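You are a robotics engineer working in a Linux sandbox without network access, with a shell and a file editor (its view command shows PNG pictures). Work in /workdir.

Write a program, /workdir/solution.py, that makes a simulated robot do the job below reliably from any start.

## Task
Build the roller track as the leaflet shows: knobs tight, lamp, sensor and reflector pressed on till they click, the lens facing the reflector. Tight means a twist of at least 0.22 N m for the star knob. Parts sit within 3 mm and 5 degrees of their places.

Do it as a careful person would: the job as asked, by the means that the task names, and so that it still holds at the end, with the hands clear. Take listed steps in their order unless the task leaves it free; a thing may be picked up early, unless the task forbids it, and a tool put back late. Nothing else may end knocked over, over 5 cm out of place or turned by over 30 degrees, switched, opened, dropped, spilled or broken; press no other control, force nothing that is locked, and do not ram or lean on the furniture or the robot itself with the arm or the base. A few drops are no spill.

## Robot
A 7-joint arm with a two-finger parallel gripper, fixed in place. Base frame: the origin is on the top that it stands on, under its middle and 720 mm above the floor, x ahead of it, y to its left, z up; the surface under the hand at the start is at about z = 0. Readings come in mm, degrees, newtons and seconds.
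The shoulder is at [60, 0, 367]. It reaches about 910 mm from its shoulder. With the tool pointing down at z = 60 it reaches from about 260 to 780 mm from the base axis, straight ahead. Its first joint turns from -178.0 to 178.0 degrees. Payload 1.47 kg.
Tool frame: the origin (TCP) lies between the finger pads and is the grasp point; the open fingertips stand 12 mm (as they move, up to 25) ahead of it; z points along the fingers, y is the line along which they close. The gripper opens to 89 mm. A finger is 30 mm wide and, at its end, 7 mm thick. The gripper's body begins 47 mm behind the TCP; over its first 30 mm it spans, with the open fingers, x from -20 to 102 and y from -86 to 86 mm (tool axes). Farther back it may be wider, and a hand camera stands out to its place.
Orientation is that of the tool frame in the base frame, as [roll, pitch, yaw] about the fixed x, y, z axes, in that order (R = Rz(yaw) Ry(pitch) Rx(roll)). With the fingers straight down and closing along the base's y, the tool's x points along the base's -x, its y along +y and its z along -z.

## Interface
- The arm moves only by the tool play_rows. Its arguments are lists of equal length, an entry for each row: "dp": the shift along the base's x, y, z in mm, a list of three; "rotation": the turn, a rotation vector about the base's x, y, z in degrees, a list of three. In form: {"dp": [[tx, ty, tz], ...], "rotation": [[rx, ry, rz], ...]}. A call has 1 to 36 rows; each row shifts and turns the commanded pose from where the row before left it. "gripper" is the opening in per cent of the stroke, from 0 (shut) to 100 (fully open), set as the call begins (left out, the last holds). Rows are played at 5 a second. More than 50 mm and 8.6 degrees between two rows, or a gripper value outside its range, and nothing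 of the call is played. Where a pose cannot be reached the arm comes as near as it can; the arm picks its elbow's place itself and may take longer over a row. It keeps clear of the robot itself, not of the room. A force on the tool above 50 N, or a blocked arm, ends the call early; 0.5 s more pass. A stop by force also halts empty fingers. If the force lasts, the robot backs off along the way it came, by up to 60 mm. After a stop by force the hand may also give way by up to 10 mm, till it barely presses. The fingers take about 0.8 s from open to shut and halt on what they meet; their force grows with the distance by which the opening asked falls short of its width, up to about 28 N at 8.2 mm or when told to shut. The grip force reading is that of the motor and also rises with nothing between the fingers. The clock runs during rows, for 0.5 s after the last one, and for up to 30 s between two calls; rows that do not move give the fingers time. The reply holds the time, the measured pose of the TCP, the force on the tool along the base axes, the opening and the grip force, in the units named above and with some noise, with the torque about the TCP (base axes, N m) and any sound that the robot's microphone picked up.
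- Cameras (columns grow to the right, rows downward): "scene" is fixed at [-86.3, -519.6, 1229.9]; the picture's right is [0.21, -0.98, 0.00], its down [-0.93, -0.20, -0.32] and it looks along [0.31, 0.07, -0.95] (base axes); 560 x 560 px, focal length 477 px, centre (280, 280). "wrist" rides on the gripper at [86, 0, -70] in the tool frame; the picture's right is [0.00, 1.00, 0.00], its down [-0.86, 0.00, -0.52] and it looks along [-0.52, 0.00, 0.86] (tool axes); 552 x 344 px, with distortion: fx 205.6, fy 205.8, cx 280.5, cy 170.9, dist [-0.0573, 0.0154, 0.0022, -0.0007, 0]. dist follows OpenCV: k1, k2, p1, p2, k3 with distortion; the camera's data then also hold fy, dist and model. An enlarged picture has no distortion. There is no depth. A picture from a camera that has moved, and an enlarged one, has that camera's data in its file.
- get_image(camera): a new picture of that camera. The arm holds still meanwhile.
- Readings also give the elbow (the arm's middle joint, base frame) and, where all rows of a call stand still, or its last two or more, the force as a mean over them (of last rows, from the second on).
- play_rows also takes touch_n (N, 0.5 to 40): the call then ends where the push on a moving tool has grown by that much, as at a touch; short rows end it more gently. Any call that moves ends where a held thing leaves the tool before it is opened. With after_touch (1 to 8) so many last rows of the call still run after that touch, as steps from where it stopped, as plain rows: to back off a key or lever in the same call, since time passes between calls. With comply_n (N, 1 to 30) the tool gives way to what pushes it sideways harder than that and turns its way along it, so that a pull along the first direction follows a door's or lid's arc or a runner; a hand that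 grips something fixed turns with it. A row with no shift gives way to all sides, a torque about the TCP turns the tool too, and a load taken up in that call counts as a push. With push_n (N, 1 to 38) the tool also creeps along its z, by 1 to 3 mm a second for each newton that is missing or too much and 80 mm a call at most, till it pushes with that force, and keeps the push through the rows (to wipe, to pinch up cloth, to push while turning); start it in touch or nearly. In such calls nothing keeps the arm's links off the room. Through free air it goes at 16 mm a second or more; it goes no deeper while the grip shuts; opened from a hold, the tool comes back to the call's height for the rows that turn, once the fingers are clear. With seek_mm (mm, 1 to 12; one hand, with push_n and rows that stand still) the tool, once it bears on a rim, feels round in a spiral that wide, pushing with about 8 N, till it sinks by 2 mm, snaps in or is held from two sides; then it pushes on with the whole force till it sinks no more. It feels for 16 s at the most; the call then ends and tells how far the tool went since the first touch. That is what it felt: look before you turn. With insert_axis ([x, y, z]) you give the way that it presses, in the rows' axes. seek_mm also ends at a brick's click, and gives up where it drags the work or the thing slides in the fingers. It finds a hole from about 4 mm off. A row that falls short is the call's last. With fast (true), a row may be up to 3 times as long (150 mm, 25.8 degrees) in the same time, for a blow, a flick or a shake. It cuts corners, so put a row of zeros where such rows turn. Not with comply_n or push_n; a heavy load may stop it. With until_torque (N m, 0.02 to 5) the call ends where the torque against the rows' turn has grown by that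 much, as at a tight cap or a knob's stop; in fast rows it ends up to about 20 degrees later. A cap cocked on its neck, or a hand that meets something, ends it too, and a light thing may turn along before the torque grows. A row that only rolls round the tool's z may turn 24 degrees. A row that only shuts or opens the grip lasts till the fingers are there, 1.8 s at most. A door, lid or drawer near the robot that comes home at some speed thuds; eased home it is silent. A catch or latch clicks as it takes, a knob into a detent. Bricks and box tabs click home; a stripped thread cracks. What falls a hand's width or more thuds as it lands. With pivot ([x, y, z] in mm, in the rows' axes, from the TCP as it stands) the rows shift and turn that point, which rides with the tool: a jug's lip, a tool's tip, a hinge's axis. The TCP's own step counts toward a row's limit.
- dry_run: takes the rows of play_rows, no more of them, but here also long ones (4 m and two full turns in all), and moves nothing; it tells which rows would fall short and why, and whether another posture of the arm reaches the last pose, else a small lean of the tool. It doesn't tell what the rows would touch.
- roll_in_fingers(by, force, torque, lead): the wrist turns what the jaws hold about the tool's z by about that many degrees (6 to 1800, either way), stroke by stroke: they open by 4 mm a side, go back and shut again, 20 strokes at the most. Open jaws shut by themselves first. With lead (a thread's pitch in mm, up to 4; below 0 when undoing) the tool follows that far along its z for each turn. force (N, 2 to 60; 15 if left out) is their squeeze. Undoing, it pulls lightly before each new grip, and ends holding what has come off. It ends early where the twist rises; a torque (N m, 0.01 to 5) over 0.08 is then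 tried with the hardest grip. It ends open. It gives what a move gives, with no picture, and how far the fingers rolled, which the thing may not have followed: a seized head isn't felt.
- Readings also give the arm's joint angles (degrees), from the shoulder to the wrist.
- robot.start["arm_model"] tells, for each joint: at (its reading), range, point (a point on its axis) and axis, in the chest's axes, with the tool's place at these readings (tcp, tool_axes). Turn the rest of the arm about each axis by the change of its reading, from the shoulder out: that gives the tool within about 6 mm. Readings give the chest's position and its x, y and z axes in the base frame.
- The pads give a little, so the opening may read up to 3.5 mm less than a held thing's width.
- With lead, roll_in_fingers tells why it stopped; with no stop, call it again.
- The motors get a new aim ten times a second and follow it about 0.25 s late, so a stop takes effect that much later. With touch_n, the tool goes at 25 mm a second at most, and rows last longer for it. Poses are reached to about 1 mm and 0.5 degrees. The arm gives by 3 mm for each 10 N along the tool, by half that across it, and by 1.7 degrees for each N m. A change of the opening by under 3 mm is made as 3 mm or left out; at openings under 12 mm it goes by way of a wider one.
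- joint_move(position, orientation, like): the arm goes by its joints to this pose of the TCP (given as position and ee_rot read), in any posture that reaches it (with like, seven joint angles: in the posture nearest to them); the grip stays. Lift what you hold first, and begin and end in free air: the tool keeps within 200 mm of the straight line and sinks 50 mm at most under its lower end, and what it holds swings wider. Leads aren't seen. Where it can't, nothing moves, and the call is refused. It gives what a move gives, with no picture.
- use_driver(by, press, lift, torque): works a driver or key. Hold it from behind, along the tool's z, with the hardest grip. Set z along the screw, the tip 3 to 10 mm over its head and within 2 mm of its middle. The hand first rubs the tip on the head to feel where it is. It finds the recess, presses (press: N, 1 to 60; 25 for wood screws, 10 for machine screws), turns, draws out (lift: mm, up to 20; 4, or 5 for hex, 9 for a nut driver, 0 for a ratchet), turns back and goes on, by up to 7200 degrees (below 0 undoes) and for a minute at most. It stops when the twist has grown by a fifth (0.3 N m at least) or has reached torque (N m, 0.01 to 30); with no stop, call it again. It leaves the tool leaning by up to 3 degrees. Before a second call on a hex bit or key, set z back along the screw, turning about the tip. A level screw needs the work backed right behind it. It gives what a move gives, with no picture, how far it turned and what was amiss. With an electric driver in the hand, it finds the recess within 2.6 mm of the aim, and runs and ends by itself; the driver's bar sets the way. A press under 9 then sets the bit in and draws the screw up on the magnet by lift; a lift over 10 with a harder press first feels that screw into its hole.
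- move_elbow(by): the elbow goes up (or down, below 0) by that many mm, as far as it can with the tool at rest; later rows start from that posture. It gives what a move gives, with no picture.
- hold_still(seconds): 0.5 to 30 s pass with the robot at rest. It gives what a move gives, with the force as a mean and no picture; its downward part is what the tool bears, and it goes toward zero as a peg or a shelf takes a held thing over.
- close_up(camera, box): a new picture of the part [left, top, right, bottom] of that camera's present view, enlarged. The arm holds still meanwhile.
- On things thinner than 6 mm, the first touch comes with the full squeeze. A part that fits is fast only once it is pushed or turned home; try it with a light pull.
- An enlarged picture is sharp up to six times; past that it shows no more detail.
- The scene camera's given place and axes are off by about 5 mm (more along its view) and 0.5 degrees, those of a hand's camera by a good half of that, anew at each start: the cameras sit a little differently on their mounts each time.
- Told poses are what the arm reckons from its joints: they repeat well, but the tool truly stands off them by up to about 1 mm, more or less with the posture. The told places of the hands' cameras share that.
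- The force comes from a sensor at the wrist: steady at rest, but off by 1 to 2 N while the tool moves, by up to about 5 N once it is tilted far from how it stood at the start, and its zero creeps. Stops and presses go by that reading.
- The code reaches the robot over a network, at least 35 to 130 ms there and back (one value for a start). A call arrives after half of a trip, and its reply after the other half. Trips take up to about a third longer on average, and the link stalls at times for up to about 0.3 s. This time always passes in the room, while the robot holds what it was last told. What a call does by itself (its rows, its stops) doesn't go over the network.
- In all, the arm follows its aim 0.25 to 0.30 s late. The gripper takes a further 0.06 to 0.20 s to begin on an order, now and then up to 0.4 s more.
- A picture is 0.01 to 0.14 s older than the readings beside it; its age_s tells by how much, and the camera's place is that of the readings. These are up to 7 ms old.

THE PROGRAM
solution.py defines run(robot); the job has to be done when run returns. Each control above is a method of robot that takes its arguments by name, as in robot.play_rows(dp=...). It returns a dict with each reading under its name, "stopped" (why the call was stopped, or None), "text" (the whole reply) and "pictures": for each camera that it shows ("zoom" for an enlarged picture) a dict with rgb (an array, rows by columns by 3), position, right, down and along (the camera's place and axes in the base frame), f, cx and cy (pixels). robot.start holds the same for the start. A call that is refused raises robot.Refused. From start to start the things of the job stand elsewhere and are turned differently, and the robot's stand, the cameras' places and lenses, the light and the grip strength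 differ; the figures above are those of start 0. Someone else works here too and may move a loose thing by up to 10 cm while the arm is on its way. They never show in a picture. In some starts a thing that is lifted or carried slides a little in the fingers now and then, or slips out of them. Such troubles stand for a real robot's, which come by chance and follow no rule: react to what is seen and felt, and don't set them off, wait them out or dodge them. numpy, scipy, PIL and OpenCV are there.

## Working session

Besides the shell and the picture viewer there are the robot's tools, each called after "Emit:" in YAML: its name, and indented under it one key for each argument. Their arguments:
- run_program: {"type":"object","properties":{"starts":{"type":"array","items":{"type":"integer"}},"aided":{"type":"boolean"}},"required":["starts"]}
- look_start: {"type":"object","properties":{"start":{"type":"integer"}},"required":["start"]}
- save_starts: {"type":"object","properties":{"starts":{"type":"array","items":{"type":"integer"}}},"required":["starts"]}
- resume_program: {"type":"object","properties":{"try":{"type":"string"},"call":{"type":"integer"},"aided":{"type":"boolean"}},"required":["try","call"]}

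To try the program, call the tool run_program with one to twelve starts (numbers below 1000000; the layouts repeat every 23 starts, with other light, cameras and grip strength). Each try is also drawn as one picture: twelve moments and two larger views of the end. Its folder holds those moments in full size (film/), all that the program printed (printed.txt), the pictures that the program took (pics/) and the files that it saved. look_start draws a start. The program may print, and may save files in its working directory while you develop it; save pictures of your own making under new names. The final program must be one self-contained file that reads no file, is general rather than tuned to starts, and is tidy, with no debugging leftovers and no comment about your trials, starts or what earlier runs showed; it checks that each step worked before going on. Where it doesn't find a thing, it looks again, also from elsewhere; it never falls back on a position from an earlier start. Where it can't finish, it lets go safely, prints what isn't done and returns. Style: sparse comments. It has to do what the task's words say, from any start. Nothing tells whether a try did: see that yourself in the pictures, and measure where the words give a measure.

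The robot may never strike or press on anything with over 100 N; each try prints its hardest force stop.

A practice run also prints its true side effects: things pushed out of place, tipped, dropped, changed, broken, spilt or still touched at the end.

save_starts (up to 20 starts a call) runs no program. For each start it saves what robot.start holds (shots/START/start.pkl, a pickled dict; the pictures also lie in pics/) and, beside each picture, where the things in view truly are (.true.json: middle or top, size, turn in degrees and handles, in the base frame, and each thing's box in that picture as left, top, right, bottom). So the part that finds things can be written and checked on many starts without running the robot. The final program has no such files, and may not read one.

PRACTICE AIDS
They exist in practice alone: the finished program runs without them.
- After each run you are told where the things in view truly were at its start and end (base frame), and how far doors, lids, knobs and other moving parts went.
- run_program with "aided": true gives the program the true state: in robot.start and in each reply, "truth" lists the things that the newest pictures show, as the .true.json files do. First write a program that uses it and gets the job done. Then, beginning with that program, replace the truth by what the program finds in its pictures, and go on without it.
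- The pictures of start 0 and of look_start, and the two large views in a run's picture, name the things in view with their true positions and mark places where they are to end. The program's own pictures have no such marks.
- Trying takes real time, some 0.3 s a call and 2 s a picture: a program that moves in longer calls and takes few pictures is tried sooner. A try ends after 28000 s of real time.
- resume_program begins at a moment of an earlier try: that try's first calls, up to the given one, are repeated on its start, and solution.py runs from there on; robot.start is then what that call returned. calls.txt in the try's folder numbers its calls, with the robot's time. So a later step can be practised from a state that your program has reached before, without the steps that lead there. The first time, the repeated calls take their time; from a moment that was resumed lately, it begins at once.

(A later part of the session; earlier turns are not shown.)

```bash
cd /workdir; cat src/g_job.py
```

```text
# ---------------------------------------------------------------- the job

class Step:
    """A part's place on the frame, the height over it at which the part begins to go on, and at which it then rests."""

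    def __init__(self, kind, place, lead_in, rest=0):
        self.kind, self.place, self.lead_in, self.rest = kind, place, lead_in, rest
        self.thing = None

    def holds(self, T):
        """Whether a part at a pose (in the frame's axes) is on this place, fastened or not."""
        offset, centre, period = inv(self.place) @ T, SHAPES[self.kind].centre, SYMMETRY.get(self.kind, 360)
        shift = put(offset, centre) - centre
        askew = max(angle(offset[:3, 2], Z), abs(wrap(heading(offset[:3, 0]), period)) * (period > 15))
        return norm(shift[:2]) < 3 and -3 < shift[2] < self.rest + 3 and askew < 5


def leaflet_steps():
    return ([Step("steel roller", flat(u, 0, TOP - 8, 90), 23) for u in SLOTS[:5]]
            + [Step("brake roller", flat(SLOTS[5], 0, TOP - 8, 90), 23)]
            + [Step("guide rail", flat(0, 80, TOP), 16), Step("guide rail", flat(0, -80, TOP, 180), 16)]
            + [Step("star knob", flat(u, v, TOP + 3), 13, THREAD) for u, v in STUDS]
            + [Step("end stop", flat(PIN_U, 0, TOP, 90), 26),
               Step("reflector", flat(PEG_U, SIDE_V, TOP, 180), 15, 1),
               Step("light sensor", flat(PEG_U, -SIDE_V, TOP), 15, 1),
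               Step("signal lamp", flat(SOCKET_U, SIDE_V, TOP), 12, 1)])


TRIES = 8
THREAD = 6.2  # mm, at one turn each
TIGHT = 0.22  # N m
CLICKING = ("reflector", "light sensor", "signal lamp")
FACINGS = (0, 25, -25, 90, 180, 270)
NUDGES = [(0, 0), (0, 0), (1.5, 0), (-1.5, 0), (0, 1.5), (0, -1.5)]


class Trouble(Exception):
    """A step didn't go as it should."""


class Job:
    def __init__(self, robot):
        self.arm = Arm(robot)
        self.kin = self.arm.kin
        self.steps = leaflet_steps()
        self.world, self.surveyed = None, False
        self.held = self.grasp = self.in_hand = None
        self.focus = self.arm.T[:3, 3]
        self.offsets = itertools.cycle((0, -30, 15))
        self.unfound = 0

    # ------------------------------------------------------------ looking

    def wide_views(self):
        width, height = self.arm.camera.size
        self.arm.wait()
        return [self.arm.picture((left, 0, left + 0.58 * width, 0.58 * height)) for left in (0, 0.42 * width)]

    def sweep(self, centre):
        """Wide pictures from high stops round the shoulder, with the camera first to one side and then to the other."""
        arm, views = self.arm, []
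        bearing = max(np.clip(heading(centre - self.kin.shoulder), -90, 25) + next(self.offsets), -90)
        stops = [self.kin.perch(bearing + b, 90) for b in (75, 45, 15, -15, -42)]
        stops += [self.kin.perch(bearing + b, -90) for b in (-45, -15, 15, 45, 75)]
        if self.world:
            self.travel(stops[0], STROKE)
        else:
            arm.follow([shifted(arm.T, Z * (400 - arm.T[2, 3]))], opening=STROKE)
        for stop in stops:
            arm.reposture(stop)
            views += self.wide_views()
        return views

    def frame_views(self):
        """Close views of the frame from all sides."""
        arm, world, views = self.arm, self.world, []
        goals = [world.frame @ flat(u, 0, 170, yaw) @ pose(R=DOWN) for u, yaw in ((100, 90), (100, 0), (-40, 270), (-80, 180))]
        for goal in sorted((T for T in goals if world.posture(T) is not None), key=lambda T: world.posture(T)[6]):
            self.travel(goal, STROKE)
            arm.wait()
            views.append(arm.picture(np.tile(arm.camera.size, 2) * [0.19, 0, 0.81, 0.62]))
        return views

    def survey(self):
        arm = self.arm
        scene = View(arm.robot.start["pictures"]["scene"])
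        blue = np.argwhere(scene.rgb[..., 2] > 1.5 * scene.rgb[..., 0] + 10)[:, ::-1]
        guesses = [np.median(scene.on_level(blue, TOP), 0)] if len(blue) > 50 else []
        for centre in guesses + [self.kin.from_polar(b, 400, 0, 0, 0, 0)[:3, 3] for b in (-30, -90, 25)]:
            views = self.sweep(centre)
            arm.table[:] = table_colour(views, centre)
            frame = find_frame(views, centre)
            if frame is not None:
                break
        else:
            raise Trouble("the frame isn't in sight")
        ground = Ground(views, frame)
        self.world = world = World(self.kin, frame, ground, find_fixtures(ground, frame))
        chart = Chart(views, world.middle, 640, 3, world.masks())
        for kind in KINDS:
            world.things += find_parts(chart, ground, kind, world.bodies())
        ground.explain(world.bodies())
        close = nearest_views(views, FRAME, frame, []) + self.frame_views()
        world.frame = calibrate(close, frame, 4, blockers=[(t.shape, t.T) for t in world.things])[0]
        log("  frame", world.frame[:2, 3], heading(world.frame[:3, 0]))
        self.surveyed = True
        self.hunt(views, world.middle, 640)
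        ground.explain(world.bodies())

    def hunt(self, views, centre, half):
        """Looks for the missing parts in pictures of a region, and examines what may be one."""
        world = self.world
        for kind in filter(world.missing, KINDS):
            tried = []
            for thing in world.search(views, kind, centre, half, world.missing(kind) + 3):
                if world.missing(kind) and thing.score > 0.15 and all(norm(thing.centre - t.centre) > 20 for t in world.things + tried):
                    tried.append(thing)
                    world.things.append(thing)
                    self.examine(thing)
        world.ground.explain(world.bodies(), 3)
        log("  known", [(t.kind.split()[-1], *t.centre.round().astype(int).tolist(), round(heading(t.T[:3, 0])), round(float(t.score), 2)) for t in world.loose()])

    def update(self, views, centre, half):
        """Brings the loose things up to date with new pictures of a region."""
        world = self.world
        for thing in world.loose():
            others = world.bodies(thing)
            if sum(shown(view, thing.shape, thing.T, others) > 0.7 for view in views) > 1:
                seen = match(views, thing.kind, [thing.T], others, 5)
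                log(f"  check {thing.kind} {seen.centre.round()} score {seen.score:.2f}")
                if seen.score < 0.3:
                    world.things.remove(thing)
        self.hunt(views, centre, half)

    def look_round(self, place, step):
        """Looks at what has changed round a place, and over the whole table for a part that is newly missed or now needed."""
        world, offset, views = self.world, (place - self.kin.shoulder)[:2], []
        for spin in np.array([80, -80]) * (1 if self.arm.joints[6] > 0 else -1):
            stops = (self.kin.from_polar(heading(offset), np.clip(norm(offset), 340, limit), 320, 0, 0, spin) for limit in (580, 500, 420))
            self.travel(next(filter(world.is_free, stops), self.kin.perch(heading(offset), spin)), STROKE)
            views += self.wide_views()
        self.update(views, place, 300)
        if sum(map(world.missing, KINDS)) > self.unfound or (step and not world.loose(step.kind)):
            views = self.sweep(world.middle)
            world.ground.extend(views)
            self.update(views, world.middle, 640)
        self.unfound = sum(map(world.missing, KINDS))

    def examine(self, thing):
        """Finds out from three sides how a thing lies. If it isn't there, it counts as missing."""
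        arm, world, views, reach = self.arm, self.world, [], thing.shape.radius + 25
        thing.sure, thing.examined = False, True
        for T, opening in list(world.viewpoints(thing.centre))[::1 if arm.joints[6] < 0 else -1]:
            self.travel(T, opening)
            arm.wait()
            views.append(arm.look(thing.centre + corners((-reach, reach), (-reach, reach), [0])))
        found = world.search(views, thing.kind, thing.centre, reach + 35, 2, thing) if views else []
        thing.sure = bool(found) and found[0].score > min(KINDS[thing.kind].clear, 0.42)
        if thing.sure:
            thing.T, thing.score = found[0].T, found[0].score
        else:
            world.things.remove(thing)
        log(f"  examined {thing.kind} {thing.centre.round(1)} up {thing.T[2, :3].round(2)} yaw {heading(thing.T[:3, 0]):.0f} {[round(float(t.score), 2) for t in found]}")
        for view in views: show(view, [(thing.shape, thing.T)])  #dbg
        return thing.sure

    def make_sure(self, thing):
        if not thing.sure and not self.examine(thing):
            raise Trouble(f"the {thing.kind} isn't where it was")

    def close_view(self, thing):
        self.arm.wait()
        return self.arm.look(put(thing.T, swept(thing.shape.vertices, X, [-12, 12])))

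    def sight(self, thing):
        """Updates a loose thing's pose from close by; tells whether it was clearly seen."""
        view = self.close_view(thing)
        yaws = {"star knob": (0, 30), "reflector": FACINGS, "light sensor": FACINGS}.get(thing.kind, [0]) if thing.is_upright else [0]
        seen = match([view], thing.kind, [thing.T @ flat(0, 0, 0, yaw) for yaw in yaws], self.world.bodies(thing), 7)
        log(f"  sight {thing.kind} {seen.centre.round(1)} moved {untwist(inv(thing.T) @ seen.T).round(1)} score {seen.score:.2f}")
        show(view, [(thing.shape, seen.T)])
        if seen.score > KINDS[thing.kind].clear:
            thing.T = seen.T
        return seen.score > KINDS[thing.kind].clear

    def inspect(self):
        """Updates the held part's pose in the hand; it may have slid between the pads."""
        arm, thing = self.arm, self.held
        arm.wait()
        self.check_grip()
        thing.T = T = arm.T @ self.in_hand
        if self.grasp.hold.style == "rough":
            return
        view = arm.look(put(T, swept(thing.shape.vertices, Z, [-8, 8])))
        about = pose(put(T, self.grasp.hold.centre), arm.T[:3, :3])
        veils = view.veils(self.world.lookalikes(thing.kind, thing) if thing.kind == "guide rail" else [])

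        def tried(guess, spread, reach, doubt):
            found, quality, _ = fit([view], thing.shape, guess, spread, reach, veils, about)
            inward = -(inv(about) @ found @ inv(T) @ about)[2, 3]
            return quality * np.sqrt(agreement([view], thing.shape, found)) - doubt - 0.03 * max(inward - 3, 0), found

        fits = [tried(T, [2, 0.8, 1.5, 0, 2 * thing.is_long, 0.4], 3, 0), tried(T, [4, 0.8, 4, 0, 6, 0.4], 6, 0.07),
                tried(T, [6, 0.8, 8, 0, 12, 0.4], 12, 0.12)]
        if max(score for score, _ in fits) < 0.42:
            slides = 12 * np.arange(-int(thing.shape.radius / 15), thing.shape.radius / 15)
            view = arm.look(swept(put(T, thing.shape.vertices), arm.T[:3, 0], slides))
            fits += [tried(about @ twist([x, 0, z, 0, pitch, 0]) @ inv(about) @ T, [5, 0.8, 5, 0, 7, 0.4], 7, 0.2)
                     for x, z, pitch in itertools.product(slides, (0, 9), range(-45, 46, 15))]
        found = max(fits, key=lambda row: row[0])[1]
        log(f"  hand#{len(SHOTS) - 1} H{int(np.argmax([f[0] for f in fits]))} {' '.join(map(str, untwist(inv(about) @ found @ inv(T) @ about)[[0, 1, 2, 4]].round(1)))} {max(f[0] for f in fits):.2f}")
        show(view, [(thing.shape, found)])
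        slide = untwist(inv(about) @ found @ inv(T) @ about) * [1, 0, 1, 0, 1, 0]
        thing.T = about @ twist(slide) @ inv(about) @ T
        self.in_hand = inv(arm.T) @ thing.T

    def confirm(self, step, views):
        """Checks that a fitted part sits in its place; if it doesn't, it counts as loose again."""
        world, thing = self.world, step.thing
        others = world.bodies(thing)
        views = nearest_views(views, thing.shape, thing.T, others, 2)
        yaws, spread = ((0, 20, 40), 15) if thing.kind == "star knob" else ([0], 2)
        fits = [fit(views, thing.shape, thing.T @ flat(0, 0, 0, yaw), [2, 2, 0, 0, 0, spread], 3, others) for yaw in yaws]
        T, quality, _ = max(fits, key=lambda row: row[1])
        tones = agreement(views, thing.shape, T, others) if views else 0
        log(f"  confirm {thing.kind} off {untwist(inv(thing.T) @ T).round(1)} quality {quality:.2f} tones {tones:.2f}")
        for view in views[:len(views) == 1]: show(view, [(thing.shape, T)])  #dbg
        if quality * np.sqrt(tones) > 0.3 and step.holds(inv(world.frame) @ T):
            return
        self.focus = thing.centre
        if not self.examine(thing) or not step.holds(inv(world.frame) @ thing.T):
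            step.thing, thing.fitted = None, False
            raise Trouble(f"the {step.kind} doesn't sit in its place")

    # ------------------------------------------------------------ moving

    def is_lost(self):
        return self.held and self.arm.width < 0.65 * self.grasp.hold.least

    def check_grip(self):
        if self.is_lost():
            self.focus = self.arm.T[:3, 3]
            raise Trouble(f"the {self.held.kind} slipped out")

    def move(self, path, step, **options):
        """A move through free air."""
        stop = self.arm.follow(path, step, **options)
        self.check_grip()
        if stop:
            raise Trouble(stop)

    def cross(self, goal, opening):
        """Goes to a pose by a clear way; tells whether it got there."""
        arm = self.arm
        load = hand_points(round(max(arm.width, opening or 0)), False)
        if self.held:
            load = np.vstack([load, put(self.in_hand, part_points(self.held.kind))])
        path = self.world.route(arm.T, arm.joints[6], goal, load, self.world.bodies(self.held))
        if path is None:
            return False
        self.move(path, 32 if self.held else 42, opening=opening)
        if (25 if arm.joints[3] < 165 else 10) < abs(arm.joints[2]) < 80 and goal[2, 3] < 300:
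            arm.call("move_elbow", by=200)
        return row_count(arm.T, goal, 20) < 0.3

    def unwind(self, goal, opening):
        """Brings the joints back to their plain posture, high up and far from the wall."""
        arm, kin = self.arm, self.kin
        bearing, *_, spin = kin.polar(arm.T, arm.joints[6])
        bearing = min(np.arange(-110, 71, 10), key=lambda b: abs(b - bearing) - 3 * self.world.elbow_room(kin.perch(b, 0)))
        self.cross(kin.perch(bearing, np.clip(spin, -150, 150)), opening)
        if arm.T[2, 3] < 280:
            self.move([shifted(arm.T, Z * (330 - arm.T[2, 3]))], 25)
        log("  unwind", arm.joints.round())
        arm.reposture(kin.perch(bearing, np.clip(wrap(kin.polar(goal, 0)[5]), -120, 120)))
        self.check_grip()

    def travel(self, goal, opening=None):
        if self.arm.is_wound or not self.cross(goal, opening) or self.arm.is_wound:
            self.unwind(goal, opening)
            if not self.cross(goal, opening):
                raise Trouble("the arm finds no way")

    def drag(self, thing, T, shift):
        """Presses the shut fingertips on a thing and draws it along the table."""
< truncated lines 286-292 >
...     thing.sure, thing.drags = False, thing.drags + 1
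        if arm.follow([shifted(T, 15 * Z), shifted(T, -8 * Z)], 8, touch_n=3) and arm.T[2, 3] - T[2, 3] < 4:
            count = int(norm(shift) / 4)
            arm.push(9, 4)
            arm.rows([shift / count] * count, push_n=9, insert_axis=[0, 0, -1], touch_n=28)
            thing.T = shifted(thing.T, (arm.T - T)[:3, 3] * [1, 1, 0])
        self.move([shifted(arm.T, 50 * Z)], 12)

    def make_room(self, thing, target):
        """Where a thing is hard to grip, drags it clear or takes a neighbour away."""
        world = self.world
        for _ in range(4):
            self.make_sure(thing)
            grasp = world.grasp(thing, target)
            cost = grasp.cost - RIGHTING * thing.rest[1] if grasp else 40
            if cost > 14 and not thing.examined:
                thing.sure = False
            elif drag := world.drag(thing, target, cost):
                log(f"  drag {thing.kind} cost {cost:.1f} by {drag[1].round()}")
                self.drag(thing, *drag)
            elif other := world.obstacle(thing, target, cost):
                log(f"  obstacle {other.kind} for {thing.kind} cost {cost:.1f}")
                self.pick(other)
                self.park()
            else:
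                break

    def approach(self, thing, target):
        """Brings the open hand over a thing; gives the grasp."""
        arm, doubts = self.arm, 0
        self.focus = thing.centre
        self.make_room(thing, target)
        for looks in range(6):
            self.make_sure(thing)
            grasp = self.world.grasp(thing, target, near=arm.T)
            if grasp is None:
                thing.sure, thing.bumps = False, []
                raise Trouble(f"there is no way to grip the {thing.kind}")
            log(f"  grasp {thing.kind} cost {grasp.cost:.1f} hold {grasp.hold.centre} open {grasp.opening} direct {grasp.direct} z {grasp.T[:3, 2].round(2)} rest {grasp.rest[1]}")
            if looks and row_count(arm.T, grasp.above, 12) < 1.6:
                break
            thing.failed.append(grasp.T)
            self.travel(grasp.above, grasp.opening)
            thing.failed.pop()
            if not self.sight(thing):
                thing.sure, doubts = doubts > 0, doubts + 1
        return grasp

    def take(self, thing, grasp):
        arm, thing.sure = self.arm, False
        thing.failed.append(grasp.T)
        if row_count(arm.T, grasp.above, 12) > 1.6:
            self.travel(grasp.above, grasp.opening)
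        self.move([grasp.above], 15, opening=grasp.opening)
        arm.follow([between(grasp.above, grasp.T, 0.4)], 12, touch_n=6) or arm.follow([grasp.T], 12, touch_n=6)
        short = norm(arm.T[:3, 3] - grasp.T[:3, 3])
        if grasp.hold.style == "scrape" and not arm.state["stopped"]:
            arm.follow([shifted(arm.T, -7 * Z)], 1.5, touch_n=2)
        if short > (3 if grasp.direct else 9):
            if len(thing.failed) > 1 or self.world.intrusion(put(grasp.T, hand_points(grasp.opening + 30, False))):
                thing.bumps.append((thing.centre, under_fingers(arm.T, arm.width, 90 if thing.is_long else 15)))
            raise Trouble("the fingers met something")
        arm.grip(0)
        if not grasp.hold.least < arm.width < grasp.hold.width + 12:
            arm.grip(grasp.opening)
            raise Trouble(f"the fingers missed the {thing.kind}")
        self.held, self.grasp, self.in_hand = thing, grasp, shifted(grasp.in_hand, Z * short * (short > 2))

    def lift(self, *shifts):
        """Lifts the held part; if it is caught, lets go of it where it was."""
        arm = self.arm
        path = [shifted(arm.T, shift) for shift in (0, *shifts)]
        stop = arm.follow(path[1:], 12, touch_n=12)
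        self.check_grip()
        if stop or norm(np.array(arm.state["torque"])) > 0.5:
            arm.follow([T for T in path[::-1] if T[2, 3] < arm.T[2, 3] + 2] or path[:1], 8, touch_n=15)
            self.release()
            raise Trouble("a part is caught")

    def pick(self, thing, target=None):
        """Takes a thing up; tells whether it can be fitted at the target in that grip."""
        grasp = self.approach(thing, target)
        self.take(thing, grasp)
        self.lift(*grasp.lift)
        thing.failed, thing.bumps = [], []
        self.inspect()
        return grasp.direct

    def release(self, spare=12):
        arm = self.arm
        self.held.T, self.held = arm.T @ self.in_hand, None
        arm.grip(self.grasp.hold.width + spare)
        arm.follow([shifted(arm.T, -60 * arm.T[:3, 2])], 18)

    def park(self):
        """Sets the held part down on the bare table, upright or a turn nearer to it."""
        arm, thing, ground = self.arm, self.held, self.world.ground
        target = next(self.world.frame @ step.place for step in self.steps if step.kind == thing.kind and not step.thing)
        for _ in range(3):
            plan = self.world.parking(thing, self.in_hand, self.grasp, target)
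            if plan is None:
                break
            T, place = plan
            log(f"  park {thing.kind} at {place[:3, 3].round()} up {place[2, :3].round(1)} z {T[:3, 2].round(2)}")
            self.focus = place[:3, 3]
            thing.bad_places.append(place)
            self.travel(shifted(T, 50 * Z))
            self.inspect()
            T = tool_poses(thing.kind, self.in_hand, place)[0]
            self.move([shifted(T, 50 * Z)], 10)
            arm.follow([shifted(T, -16 * Z)], 8, touch_n=4)
            self.check_grip()
            above = arm.T[2, 3] - T[2, 3]
            if above < 12 + 15 * (self.grasp.hold.style == "rough"):
                self.release(20 if abs(T[2, 1]) < 0.7 else 6)
                thing.T, thing.sure = place, self.grasp.rest[1] == 0 and abs(above) < 3
                return
            ground.unknown |= ground.chart.covered([(thing.bulk, place)], [10], 40)
            ground.explain([])
            self.move([shifted(T, 90 * Z)], 14)
        raise Trouble(f"there is no room to set the {thing.kind} down")

    def recover(self, step):
        """Frees the hand after a trouble and looks at what has happened."""
        arm, place = self.arm, self.focus
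        if self.is_lost():
            self.world.things.remove(self.held)
            self.held = None
        if self.held:
            self.lift(Z * np.clip(150 - arm.T[2, 3], 1, 50))
            self.inspect()
            self.park()
        elif arm.T[2, 3] < 140:
            arm.follow([shifted(arm.T, -50 * arm.T[:3, 2])], 12, touch_n=12)
        self.look_round(place, step)

    # ------------------------------------------------------------ fitting

    def lower(self, step):
        """Sets the held part onto its place, feeling for the way in."""
        arm, world, thing = self.arm, self.world, self.held
        target = world.frame @ step.place
        self.focus = target[:3, 3]
        cost, T = world.seating(thing, self.in_hand, self.grasp.hold.width, target, arm.joints[6])
        if cost == np.inf:
            raise Trouble(f"the {thing.kind} can't be fitted in this grip")
        self.travel(shifted(T, (step.lead_in + 22) * Z))
        for nudge in NUDGES:
            self.inspect()
            T = min(tool_poses(thing.kind, self.in_hand, target @ flat(*nudge)), key=lambda V: row_count(V, arm.T, 1e3))
            if world.posture(T) is None:
                break
            self.move([shifted(T, (step.lead_in + 14) * Z)], 10)
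            arm.follow([shifted(T, -5 * Z)], 3, touch_n=4)
            log("  touch", (arm.T @ self.in_hand)[:3, 3] - target[:3, 3])
            if arm.T[2, 3] - T[2, 3] > step.rest + 2.5:
                arm.push(7, 8, comply_n=1)
                log("  felt", (arm.T @ self.in_hand)[:3, 3] - target[:3, 3])
            self.check_grip()
            if arm.T[2, 3] - T[2, 3] < step.rest + 3:
                return
            self.lift((T[2, 3] + step.lead_in + 22 - arm.T[2, 3]) * Z)
        raise Trouble(f"the {thing.kind} won't go on")

    def is_fast(self):
        """Tries the held part with a light pull."""
        arm = self.arm
        arm.rows([Z] * 4)
        stop = arm.rows([Z] * 5, touch_n=3)
        arm.wait()
        log("  pull", arm.force, stop)
        return arm.force[2] < -2.2

    def press(self):
        arm = self.arm
        for force in (12, 19, 25, 31, 37):
            if any("snap" in sound or "click" in sound for sound in arm.sounds):
                return
            arm.push(force, 8)
        if not arm.sounds and not self.is_fast():
            raise Trouble(f"the {self.held.kind} doesn't click on")

    def twist_home(self, axis):
        """Turns a seated knob on in small steps, till it is well tight or the pads begin to ride over its lobes; gives the twist."""
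        arm, width, twists, peak = self.arm, self.arm.width, [0, 0], 0
        for count in range(14):
            arm.swivel(axis, 3, 3)
            twists.append(arm.twist)
            level = np.median(twists[-3:])
            peak = max(peak, level)
            if level > 1.6 * TIGHT or arm.width > width + 0.8 or (count > 4 and level < 0.07):
                break
        log("  twists", twists[2:], arm.width)
        return peak

    def tighten(self, step):
        """Screws the held knob down, stroke by stroke."""
        arm = self.arm
        target = self.world.frame @ step.place
        axis = target[:3, 3]
        start, span = self.world.stroke(self.held, self.grasp.in_hand, shifted(target, 1.5 * Z))
        if not span:
            raise Trouble("there is no room to turn the knob")

        def turned():
            return (heading(start[:3, 0]) - heading(arm.T[:3, 0]) + 45) % 360 - 45

        arm.swivel(axis, span - turned(), 8, push_n=5, comply_n=2, insert_axis=[0, 0, -1], until_torque=0.2)
        seated, twists = False, []
        for _ in range(int(360 * (THREAD + 2) / span) + 5):
            used = turned()
            if used > span - 42 or twists:
                arm.grip(44)
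                arm.swivel(axis, -60 * round(used / 60), 22, fast=True)
                used -= 60 * round(used / 60)
                arm.follow([flat(*axis[:2], 0, -used) @ flat(*-axis[:2]) @ start], 10)
                arm.grip(0)
                if not 26 < arm.width < 37:
                    raise Trouble("the knob came off")
            if seated:
                twists.append(self.twist_home(axis))
                if twists[-1] > 1.3 * TIGHT or sum(t > 1.1 * TIGHT for t in twists) > 1:
                    return
                seated = twists[-1] > 0.1
            else:
                if SHORT: return  #dbg
                seated = arm.swivel(axis, span - used, 8, span / 360, until_torque=0.12) or arm.twist > 0.1
                log(f"  turned from {used:.0f} twist {arm.twist} width {arm.width} {seated}")
        raise Trouble("the knob doesn't get tight")

    def choose(self, step):
        """The loose part that is best taken for a step."""
        world, best, worst = self.world, None, np.inf
        things = sorted(world.loose(step.kind), key=lambda t: norm(t.centre - self.arm.T[:3, 3]))
        if not things:
            raise Trouble(f"the {step.kind} isn't in sight")
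        for thing in [t for t in things if world.in_frame(t)] or things:
            grasp = len(things) > 1 and world.grasp(thing, world.frame @ step.place, worst=min(worst, 12))
            cost = grasp.cost if grasp else 50 + len(thing.failed)
            if cost < worst:
                best, worst = thing, cost - 2
        return best

    def retake(self, thing, target):
        """Grips a part that is on its place but may not be fast; a knob, where a stroke begins."""
        grasp = self.approach(thing, target)
        if thing.kind == "star knob":
            start = self.world.stroke(thing, grasp.in_hand, target)[0]
            yaw = 60 * round(wrap(heading(start[:3, 0]) - heading(grasp.T[:3, 0])) / 60)
            grasp.T = flat(*thing.centre[:2], 0, yaw) @ flat(*-thing.centre[:2]) @ grasp.T
        self.take(thing, grasp)

    def install(self, step):
        world, target = self.world, self.world.frame @ step.place
        thing, fastened = self.choose(step), step.kind == "star knob" or step.kind in CLICKING
        self.focus = thing.centre
        self.make_sure(thing)
        self.arm.sounds.clear()
        if not step.holds(inv(world.frame) @ thing.T):
            for _ in range(6):
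                if self.pick(thing, target):
                    break
                self.park()
            else:
                raise Trouble(f"there is no grip for fitting the {step.kind}")
            self.arm.sounds.clear()
            self.lower(step)
        elif fastened:
            self.retake(thing, target)
        if fastened:
            self.tighten(step) if step.kind == "star knob" else self.press()
        if self.held:
            self.release()
        step.thing, thing.fitted, thing.T = thing, True, target
        self.confirm(step, [self.close_view(thing)])

    def clear_frame(self, step):
        """Takes away what lies in or on the frame; one part for this step can stay."""
        inside = sorted(filter(self.world.in_frame, self.world.loose()), key=lambda t: t.kind == step.kind)
        for thing in inside:
            if (thing is not inside[-1] or thing.kind != step.kind) and self.world.in_frame(thing):
                self.pick(thing)
                self.park()

    def review(self):
        views = self.frame_views()
        for step in self.steps:
            self.confirm(step, views)

    def build(self):
        troubles, troubled = collections.Counter(), False
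        while True:
            step = next((step for step in self.steps if not step.thing), None)
            try:
                if not self.surveyed:
                    self.survey()
                elif troubled:
                    self.recover(step)
                if not troubled: checkpoint(self, sum(bool(s.thing) for s in self.steps))  #dbg
                if step is None:
                    return self.review()
                self.clear_frame(step)
                self.install(step)
                troubled = False
            except (Trouble, self.arm.robot.Refused) as trouble:
                log("TROUBLE", trouble)
                troubles[step] += 1
                troubled = True
                if troubles[step] > TRIES:
                    raise

    def finish(self):
        """Lets go of whatever is held and lifts the hand clear."""
        arm = self.arm
        if self.held:
            arm.follow([shifted(arm.T, -arm.T[2, 3] * Z)], 10, touch_n=4)
            self.release()
        arm.follow([shifted(arm.T, Z * max(220 - arm.T[2, 3], 0))], 25)


def run(robot):
    job = Job(robot)
    try:
        job.build()
    except (Trouble, robot.Refused) as trouble:
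        left = [step.kind for step in job.steps if not step.thing]
        print(f"Stopped, because {trouble}. Not fitted: {', '.join(left)}.")
    job.finish()
```

```bash
cd /workdir; cat q.sh; grep -n "signal lamp" runs/029_start59/log.txt | head -40; grep -n "passed its limit" runs/029_start59/log.txt
```

```text
#!/bin/bash
# only the unusual lines of a run
python3 ls.py $1 "$2" "${3:-ZZZZ}" | grep -v -E 'hand#.* H0 .* (0\.[6-9]|1\.0)[0-9]$|touch \[.* -?[01]\.[0-9] ?\]|confirm.*quality (0\.[6-9]|1).*tones (0\.[6-9]|1)|lump|sight.*score (0\.[5-9]|1)|grasp.*cost -?[0-4]\..*True|known|felt \[.* -?[06]\.[0-9] ?\]|^ frame|touch \[.* ([6-9]|1[0-2])\.[0-9] ?\]' | awk '/^STEP/{s=$2" "$3" "$4;next}{if(s){print "["s"]";s=""};print}' | sed -E 's/stopped in row//; s/; the commanded.*//; s/hold \[0\. 0\. /h[/' | cut -c1-130
58:   cand signal lamp [ 471. -661.   26.] 0 contrast 0.84 score 0.84
886:STEP 15 signal lamp calls 675 t 1417.3
887:  grasp signal lamp cost 2.6 hold [ 0.  0. 28.] open 62 direct True z [ 0.27 -0.15 -0.95] rest 0
892:  sight signal lamp [ 471.  -661.4   26.3] moved [ 0.  -0.3  0.   0.   0.   0. ] score 0.90
893:  grasp signal lamp cost 2.3 hold [ 0.  0. 28.] open 62 direct True z [ 0.27 -0.15 -0.95] rest 0
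921:TROUBLE the signal lamp doesn't click on
926:  park signal lamp at [  93. -340.    0.] up [0. 0. 1.] z [ 0.08  0.31 -0.95]
945:  grasp signal lamp cost 1.3 hold [ 0.  0. 28.] open 52 direct True z [-0. -0. -1.] rest 0
950:  sight signal lamp [  91.2 -340.9   26.3] moved [-0.6  1.7 -0.   0.   0.   0. ] score 0.81
951:  grasp signal lamp cost 1.0 hold [ 0.  0. 28.] open 52 direct True z [-0. -0. -1.] rest 0
973:  confirm signal lamp off [0.6 0.1 0.  0.  0.  0.4] quality 0.88 tones 0.84
1003:  confirm signal lamp off [ 0.1  0.2  0.   0.   0.  -0.1] quality 0.99 tones 0.68
913:    . 1457.5 play_ [0.0 0.0 0.0] {'push_n': 19 'insert_axis': [0 0 -1]} p[363.6 -22.8 92.5] r[179.8 19.6 -150.0] F[-1.0 1.05 18.17] T[0.14 -0.11 0.03] w29.5/27.5 q[98 -29 -100 166 64 -19 77] stopped in row 8: the force on the tool passed its limit at 50 N (the readings are from after the stop); the commanded pose is now the measured one {'stopped in row 8': 'the force on the tool passed its limit at 50 N (the readings are from after the stop); the commanded pose is now the measured one'}
914:    . 1458.5 play_ [0.0 0.0 0.0] {'push_n': 25 'insert_axis': [0 0 -1]} p[363.5 -23.0 92.4] r[179.9 19.5 -149.9] F[-4.13 -2.69 13.96] T[0.05 0.02 -0.01] w29.5/27.8 q[98 -29 -100 166 64 -19 77] stopped in row 2: the force on the tool passed its limit at 50 N (the readings are from after the stop); the commanded pose is now the measured one {'stopped in row 2': 'the force on the tool passed its limit at 50 N (the readings are from after the stop); the commanded pose is now the measured one'}
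915:    . 1459.6 play_ [0.0 0.0 0.0] {'push_n': 31 'insert_axis': [0 0 -1]} p[363.8 -23.3 92.7] r[180.0 19.5 -149.8] F[-3.76 -0.95 16.67] T[0.11 0.03 0.02] w29.5/27.7 q[98 -29 -100 166 64 -19 77] stopped in row 3: the force on the tool passed its limit at 50 N (the readings are from after the stop); the commanded pose is now the measured one {'stopped in row 3': 'the force on the tool passed its limit at 50 N (the readings are from after the stop); the commanded pose is now the measured one'}
916:    . 1460.9 play_ [0.0 0.0 0.0] {'push_n': 37 'insert_axis': [0 0 -1]} p[364.0 -22.6 93.6] r[180.0 19.7 -149.7] F[-7.1 -2.22 27.57] T[0.21 -0.01 0.02] w29.5/28.0 q[98 -29 -100 166 64 -19 77] stopped in row 4: the force on the tool passed its limit at 52 N (the readings are from after the stop); the commanded pose is now the measured one {'stopped in row 4': 'the force on the tool passed its limit at 52 N (the readings are from after the stop); the commanded pose is now the measured one'}
```

```bash
cd /workdir; cat src/e_arm.py; cat src/z_dbg.py
```

```text
# ---------------------------------------------------------------- the arm

DOWN = np.diag([1.0, -1.0, -1.0])
STILL = [0.0, 0.0, 0.0]


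class Kinematics:
    """The arm's joints, with the elbow kept upright."""

    def __init__(self, start):
        model = start["arm_model"]
        chest = pose(start["chest position"], np.array(start["chest axes"]).T)
        self.at = np.array(model["at"])
        self.points = put(chest, model["point"])
        self.axes = unit(np.array(model["axis"]) @ chest[:3, :3].T)
        self.tool = chest @ pose(model["tcp"], np.array(model["tool_axes"]).T)
        self.limits = np.array(model["range"]) + np.outer([5, 5, 5, 4, 20, 5, 12], [1, -1])
        self.limits[3, 0] = 24
        self.shoulder = self.points[1]

    def forward(self, q):
        R, t, points, axes = np.eye(3), np.zeros(3), np.empty((7, 3)), np.empty((7, 3))
        for k in range(7):
            points[k], axes[k] = R @ self.points[k] + t, R @ self.axes[k]
            R = R @ turn(self.axes[k], q[k] - self.at[k])
            t = points[k] - R @ self.points[k]
        return pose(t, R) @ self.tool, points, axes

    def may_reach(self, T):
        wrist = T[:3, 3] - 247 * T[:3, 2] - self.shoulder
        return norm(wrist - 76 * unit(wrist - (wrist @ T[:3, 2]) * T[:3, 2])) < 655

    def solve(self, T, seed=None):
        """The joint angles for a pose, or None."""
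        if seed is None:
            wrist = T[:3, 3] - 247 * T[:3, 2] - self.shoulder
            bend = np.degrees(np.arccos(np.clip((norm(wrist) - 76) / 660, 0.2, 0.97)))
            lift = 85 - bend - np.degrees(np.arcsin(unit(wrist)[2]))
            spin = wrap(heading(wrist) - heading(T[:3, 0]))
            q = np.array([heading(wrist), lift, 0, 2 * bend + 10, 0, max(170 - lift - 2 * bend, 25), spin])
        else:
            q = np.array(seed, float)
        for _ in range(25):
            now, points, axes = self.forward(q)
            R = T[:3, :3] @ now[:3, :3].T
            error = np.r_[(T[:3, 3] - now[:3, 3]) / 300, (R - R.T)[[2, 0, 1], [1, 2, 0]] / 2]
            if np.abs(error).max() < 1e-3:
                return q if np.all((q > self.limits[:, 0]) & (q < self.limits[:, 1])) and np.trace(R) > 2 else None
            J = np.r_[np.cross(axes, now[:3, 3] - points).T / 300, axes.T]
            J[:, 2] *= 0.15
            step = J.T @ np.linalg.solve(J @ J.T + 1e-4 * np.eye(6), error)
            step[2] *= 0.15
            q += np.degrees(step) * min(1, 0.4 / np.abs(step).max())
        return None

    def polar(self, T, roll):
        """Bearing, radius, height, lean (two angles) and the spin nearest to the last joint's angle."""
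        p = T[:3, 3] - self.shoulder * [1, 1, 0]
        R = turn(Z, -heading(p)) @ T[:3, :3]
        lean = unit(np.cross(-Z, R[:, 2])) * angle(-Z, R[:, 2])
        spin = -heading(Rotation.from_rotvec(-lean, degrees=True).apply(R[:, 0]))
        return np.array([heading(p), norm(p[:2]), p[2], lean[0], lean[1], roll + wrap(spin - roll)])

    def from_polar(self, bearing, radius, height, lean_x, lean_y, spin):
        lean = Rotation.from_rotvec([lean_x, lean_y, 0], degrees=True).as_matrix()
        return flat(*self.shoulder[:2], 0, bearing) @ pose((radius, 0, height), lean @ turn(Z, -spin) @ DOWN)

    def perch(self, bearing, spin):
        """A pose high over the table, with the upper arm about upright."""
        return self.from_polar(bearing, 430, 380, 0, 0, spin)


def between(A, B, share):
    R = Rotation.from_rotvec(rotvec(B @ inv(A)) * share, degrees=True).as_matrix()
    return pose(A[:3, 3] + share * (B[:3, 3] - A[:3, 3]), R @ A[:3, :3])


def row_count(A, B, step):
    return max(norm(B[:3, 3] - A[:3, 3]) / step, norm(rotvec(B @ inv(A))) / 8.0)


class Arm:
    def __init__(self, robot):
        self.robot = robot
        self.state = robot.start
        self.kin = Kinematics(robot.start)
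        self.mount = np.eye(4)
        self.table = np.zeros(3)
        self.camera = View(robot.start["pictures"]["wrist"])
        self.camera_place = inv(self.T) @ self.camera.told
        self.sounds = []

    @property
    def T(self):
        return pose(self.state["position"], Rotation.from_euler("xyz", self.state["ee_rot"], degrees=True).as_matrix())

    @property
    def joints(self):
        return np.array(self.state["joint angles"])

    @property
    def is_wound(self):
        return abs(self.joints[2]) > 55 or abs(self.joints[4]) > 115

    @property
    def width(self):
        return self.state["grip_width"]

    @property
    def twist(self):
        """The clockwise twist that the hand gives."""
        return self.state["torque"][2]

    @property
    def force(self):
        return np.array(self.state.get("mean force", self.state["contact_force"]), float)

    def call(self, name, **arguments):
        self.state = getattr(self.robot, name)(**arguments)
        self.sounds += [str(self.state["heard"])] if "heard" in self.state else []
        trace(self, name, arguments)
        return self.state["stopped"]

    def rows(self, shifts, turns=None, opening=None, **options):
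        """Plays rows, in as many calls as they need; gives the reason of a stop."""
        shifts = np.array(shifts, float).reshape(-1, 3)
        turns = np.zeros_like(shifts) if turns is None else np.array(turns, float)
        if opening is not None:
            options["gripper"] = float(np.clip(100 * opening / STROKE, 0, 100))
        for k in np.array_split(np.arange(len(shifts)), (len(shifts) + 35) // 36):
            if self.call("play_rows", dp=shifts[k].tolist(), rotation=turns[k].tolist(), **options):
                break
        return self.state["stopped"]

    def steps(self, path, step, start=None):
        """Rows along the poses, starting and ending gently."""
        path = [self.T if start is None else start, *path]
        marks = np.cumsum([0] + [row_count(a, b, step) + 1e-6 for a, b in zip(path, path[1:])])
        count = int(np.ceil(marks[-1]))
        pace = np.ones(count) if count < 3 else np.r_[0.4, np.ones(count), 0.4]
        poses = [path[0]]
        for mark in np.cumsum(pace) / pace.sum() * marks[-1]:
            k = min(np.searchsorted(marks, mark), len(path) - 1)
            poses.append(between(path[k - 1], path[k], (mark - marks[k - 1]) / (marks[k] - marks[k - 1])))
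        return ([b[:3, 3] - a[:3, 3] for a, b in zip(poses, poses[1:])],
                [rotvec(b @ inv(a)) for a, b in zip(poses, poses[1:])])

    def follow(self, path, step=40, **options):
        return self.rows(*self.steps(path, step), **options)

    def push(self, force, rows=6, **options):
        return self.rows([STILL] * rows, push_n=force, insert_axis=[0, 0, -1], **options)

    def swivel(self, point, degrees, step, sink=0.0, **options):
        """Turns the tool clockwise about the vertical through a point."""
        count = int(abs(degrees) / step - 0.01) + 1
        poses = [flat(*point[:2], -sink * k, -degrees * k) @ flat(*-point[:2]) @ self.T for k in np.linspace(0, 1, count + 1)]
        return self.rows(np.diff([T[:3, 3] for T in poses], axis=0), [-Z * degrees / count] * count, **options)

    def grip(self, opening):
        self.rows([STILL], opening=opening)

    def wait(self, seconds=0.5):
        self.call("hold_still", seconds=seconds)

    def reposture(self, T):
        """Swings the joints to the plain posture for a pose, in stages if it won't go at once."""
        for stages in (1, 2, 4):
            with contextlib.suppress(self.robot.Refused):
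                for q in np.linspace(self.joints, self.kin.solve(T), stages + 1)[1:]:
                    stage = self.kin.forward(q)[0]
                    self.call("joint_move", position=stage[:3, 3].tolist(), like=q.tolist(),
                              orientation=Rotation.from_matrix(stage[:3, :3]).as_euler("xyz", degrees=True).tolist())
                return

    def picture(self, box):
        picture = self.robot.close_up(camera="wrist", box=[int(b) for b in box])["pictures"]["zoom"]
        view = View(picture, self.mount, self.T, round(self.width))
        view.table = self.table
        record(picture, self)
        return view

    def look(self, points):
        """An enlarged picture that takes in the points, as far as the camera sees them."""
        self.camera.told = self.T @ self.camera_place
        size = self.camera.size
        pixels = np.clip(self.camera.project(points), 0, size)
        low, high = pixels.min(0), pixels.max(0)
        half = np.minimum(np.maximum((high - low) / 2 + 8, 30), (170, 130))
        half = np.minimum(np.maximum(half, half[::-1] * 0.7), size / 2)
        middle = np.clip((low + high) / 2, half, size - half)
        return self.picture([*(middle - half), *(middle + half)])
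import pickle, time
SHOTS = []
JOB = []
SHORT = False
LOG = None
def log(*a):
    global LOG
    if LOG is None: LOG = open('log.txt', 'w')
    print(*a, file=LOG, flush=True)
def record(picture, arm):
    p = dict(picture); p['tool'] = arm.T; p['width'] = round(arm.width); p['mount'] = arm.mount.copy(); p['table'] = arm.table.copy(); p['t'] = arm.state['t']; p['truth'] = getattr(arm.robot, 'truth', None); p['held'] = JOB and JOB[0].held and (JOB[0].held.kind, JOB[0].in_hand)
    log(f'    # picture {len(SHOTS)}')
    SHOTS.append(p)
def trace(arm, name, a):
    r = arm.state
    o = {k: (round(v, 1) if isinstance(v, float) else v) for k, v in a.items() if k not in ('dp', 'rotation', 'like', 'position', 'orientation')}
    d = np.round(np.sum(a['dp'], 0), 1).tolist() if 'dp' in a else ''
    extra = {k: v for k, v in r.items() if k not in ('stopped', 'text', 't', 'position', 'ee_rot', 'contact_force', 'torque', 'grip_width', 'gripper_force', 'joint angles', 'elbow', "joints allow a turn about the tool's z of", 'chest position', 'chest axes', 'truth', 'pictures', 'mean force', 'stops so far')}
    log(f"    . {r['t']} {name[:5]} {d} {o} p{r['position']} r{r['ee_rot']} F{r.get('mean force', r['contact_force'])} T{r['torque']} w{r['grip_width']}/{r['gripper_force']} q{np.round(r['joint angles']).astype(int).tolist()} {r['stopped'] or ''} {extra or ''}".replace(', ', ' '))
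def dump():
    pickle.dump([p | dict(rgb=cv2.imencode('.webp', p['rgb'], [cv2.IMWRITE_WEBP_QUALITY, 101])[1]) for p in SHOTS], open('shots.pkl', 'wb'))
SHOWN = []
def show(v, items, blockers=()):
    im = v.rgb.copy()
    for shape, T in items:
        eye = put(inv(T), v.eye); P, _, _, _, _, con = shape.outline(eye, 6 * norm(eye - shape.centre) / v.f); P = put(T, P)
        ok = ~v.hidden(P, blockers) & v.shows(P)
        for (a, b), c in zip(v.project(P[ok]), con[ok]):
            cv2.circle(im, (int(a * 16), int(b * 16)), 14, (0, 255, 0) if c else (255, 0, 255), -1, cv2.LINE_AA, 4)
    cv2.imwrite(f'fit{len(SHOTS) - 1:03d}.jpg', im[..., ::-1])
class Counted:
    truth = None
    def __init__(self, robot, n=0): self.r, self.n, self.start, self.Refused = robot, n, robot.start, robot.Refused
    def __getattr__(self, name):
        def f(**a):
            self.n += 1
            if self.n > 1500: raise RuntimeError('too many calls')
            r = getattr(self.r, name)(**a); self.truth = r.get('truth')
            return r
        return f
def checkpoint(job, k):
    w = job.world; views, clear = w.ground.chart.views, w.ground.chart.clear; w.ground.chart.views = w.ground.chart.clear = []
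    d = dict(k=k, calls=job.arm.robot.n, frame=w.frame, ground=w.ground.__dict__ | dict(chart=w.ground.chart.__dict__), fixtures=[(b is LEAFLET_BULK, T) for b, T in w.fixtures[1:] if b is not WALL],
             things=[(t.kind, t.T, t.fitted) for t in w.things], mount=job.arm.mount, table=job.arm.table, start=job.arm.robot.start,
             steps=[w.things.index(s.thing) if s.thing else None for s in job.steps])
    pickle.dump(d, open(f'state{k:02d}.pkl', 'wb')); log(f'STEP {k} {job.steps[k].kind if k < 16 else "end"} calls {job.arm.robot.n} t {job.arm.state["t"]}')
    w.ground.chart.views, w.ground.chart.clear = views, clear
def restore(robot, path):
    d = pickle.load(open(path, 'rb')); r = Counted(robot, d['calls']); r.start = d['start']; job = Job(r)
    job.arm.mount[:] = d['mount']; job.arm.table[:] = d['table']; job.arm.wait()
    job.world = world_from(d, job.kin); job.surveyed = True
    for s, k in zip(job.steps, d['steps']): s.thing = None if k is None else job.world.things[k]
    return job
def world_from(d, kin=None):
    g = Ground.__new__(Ground); g.__dict__ = dict(d['ground']); g.chart = Chart.__new__(Chart); g.chart.__dict__ = d['ground']['chart']; g.frame = d['ground'].get('frame', d['frame'])
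    w = World(kin or Kinematics(d['start']), d['frame'], g, [(LEAFLET_BULK if l else TRAY_BULK, T) for l, T in d['fixtures']] + [(WALL, T) for l, T in d['fixtures'][:1] if l])
    for kind, T, fitted in d['things']:
        w.things.append(Thing(kind, T)); w.things[-1].fitted = fitted
    return w
RESUME = None
INJECT = {}
_move = Job.move
_rng = np.random.default_rng()
def _inject(self, path, step, **o):
    if self.held and step == 32 and len(path) > 2 and INJECT.get(self.held.kind, 0) > 0 and _rng.random() < INJECT[self.held.kind]:
        INJECT[self.held.kind] -= 1 if INJECT[self.held.kind] >= 1 else 0.2
        k = _rng.integers(1, len(path)); log('INJECT', self.held.kind, k, len(path))
        _move(self, path[:k], step)
        self.arm.follow(path[k:k + 4], step, opening=self.arm.width + 14)
        self.arm.grip(0)
        self.check_grip()
    _move(self, path, step, **o)
Job.move = _inject
def run(robot):
    import traceback
    job = restore(robot, RESUME) if RESUME else Job(Counted(robot))
    JOB.append(job)
    try:
        job.build()
    except Exception as e:
        log(traceback.format_exc()); print('FAILED', repr(e)[:200], sum(bool(s.thing) for s in job.steps))
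    try: job.finish()
    except Exception: log(traceback.format_exc())
    dump()
```

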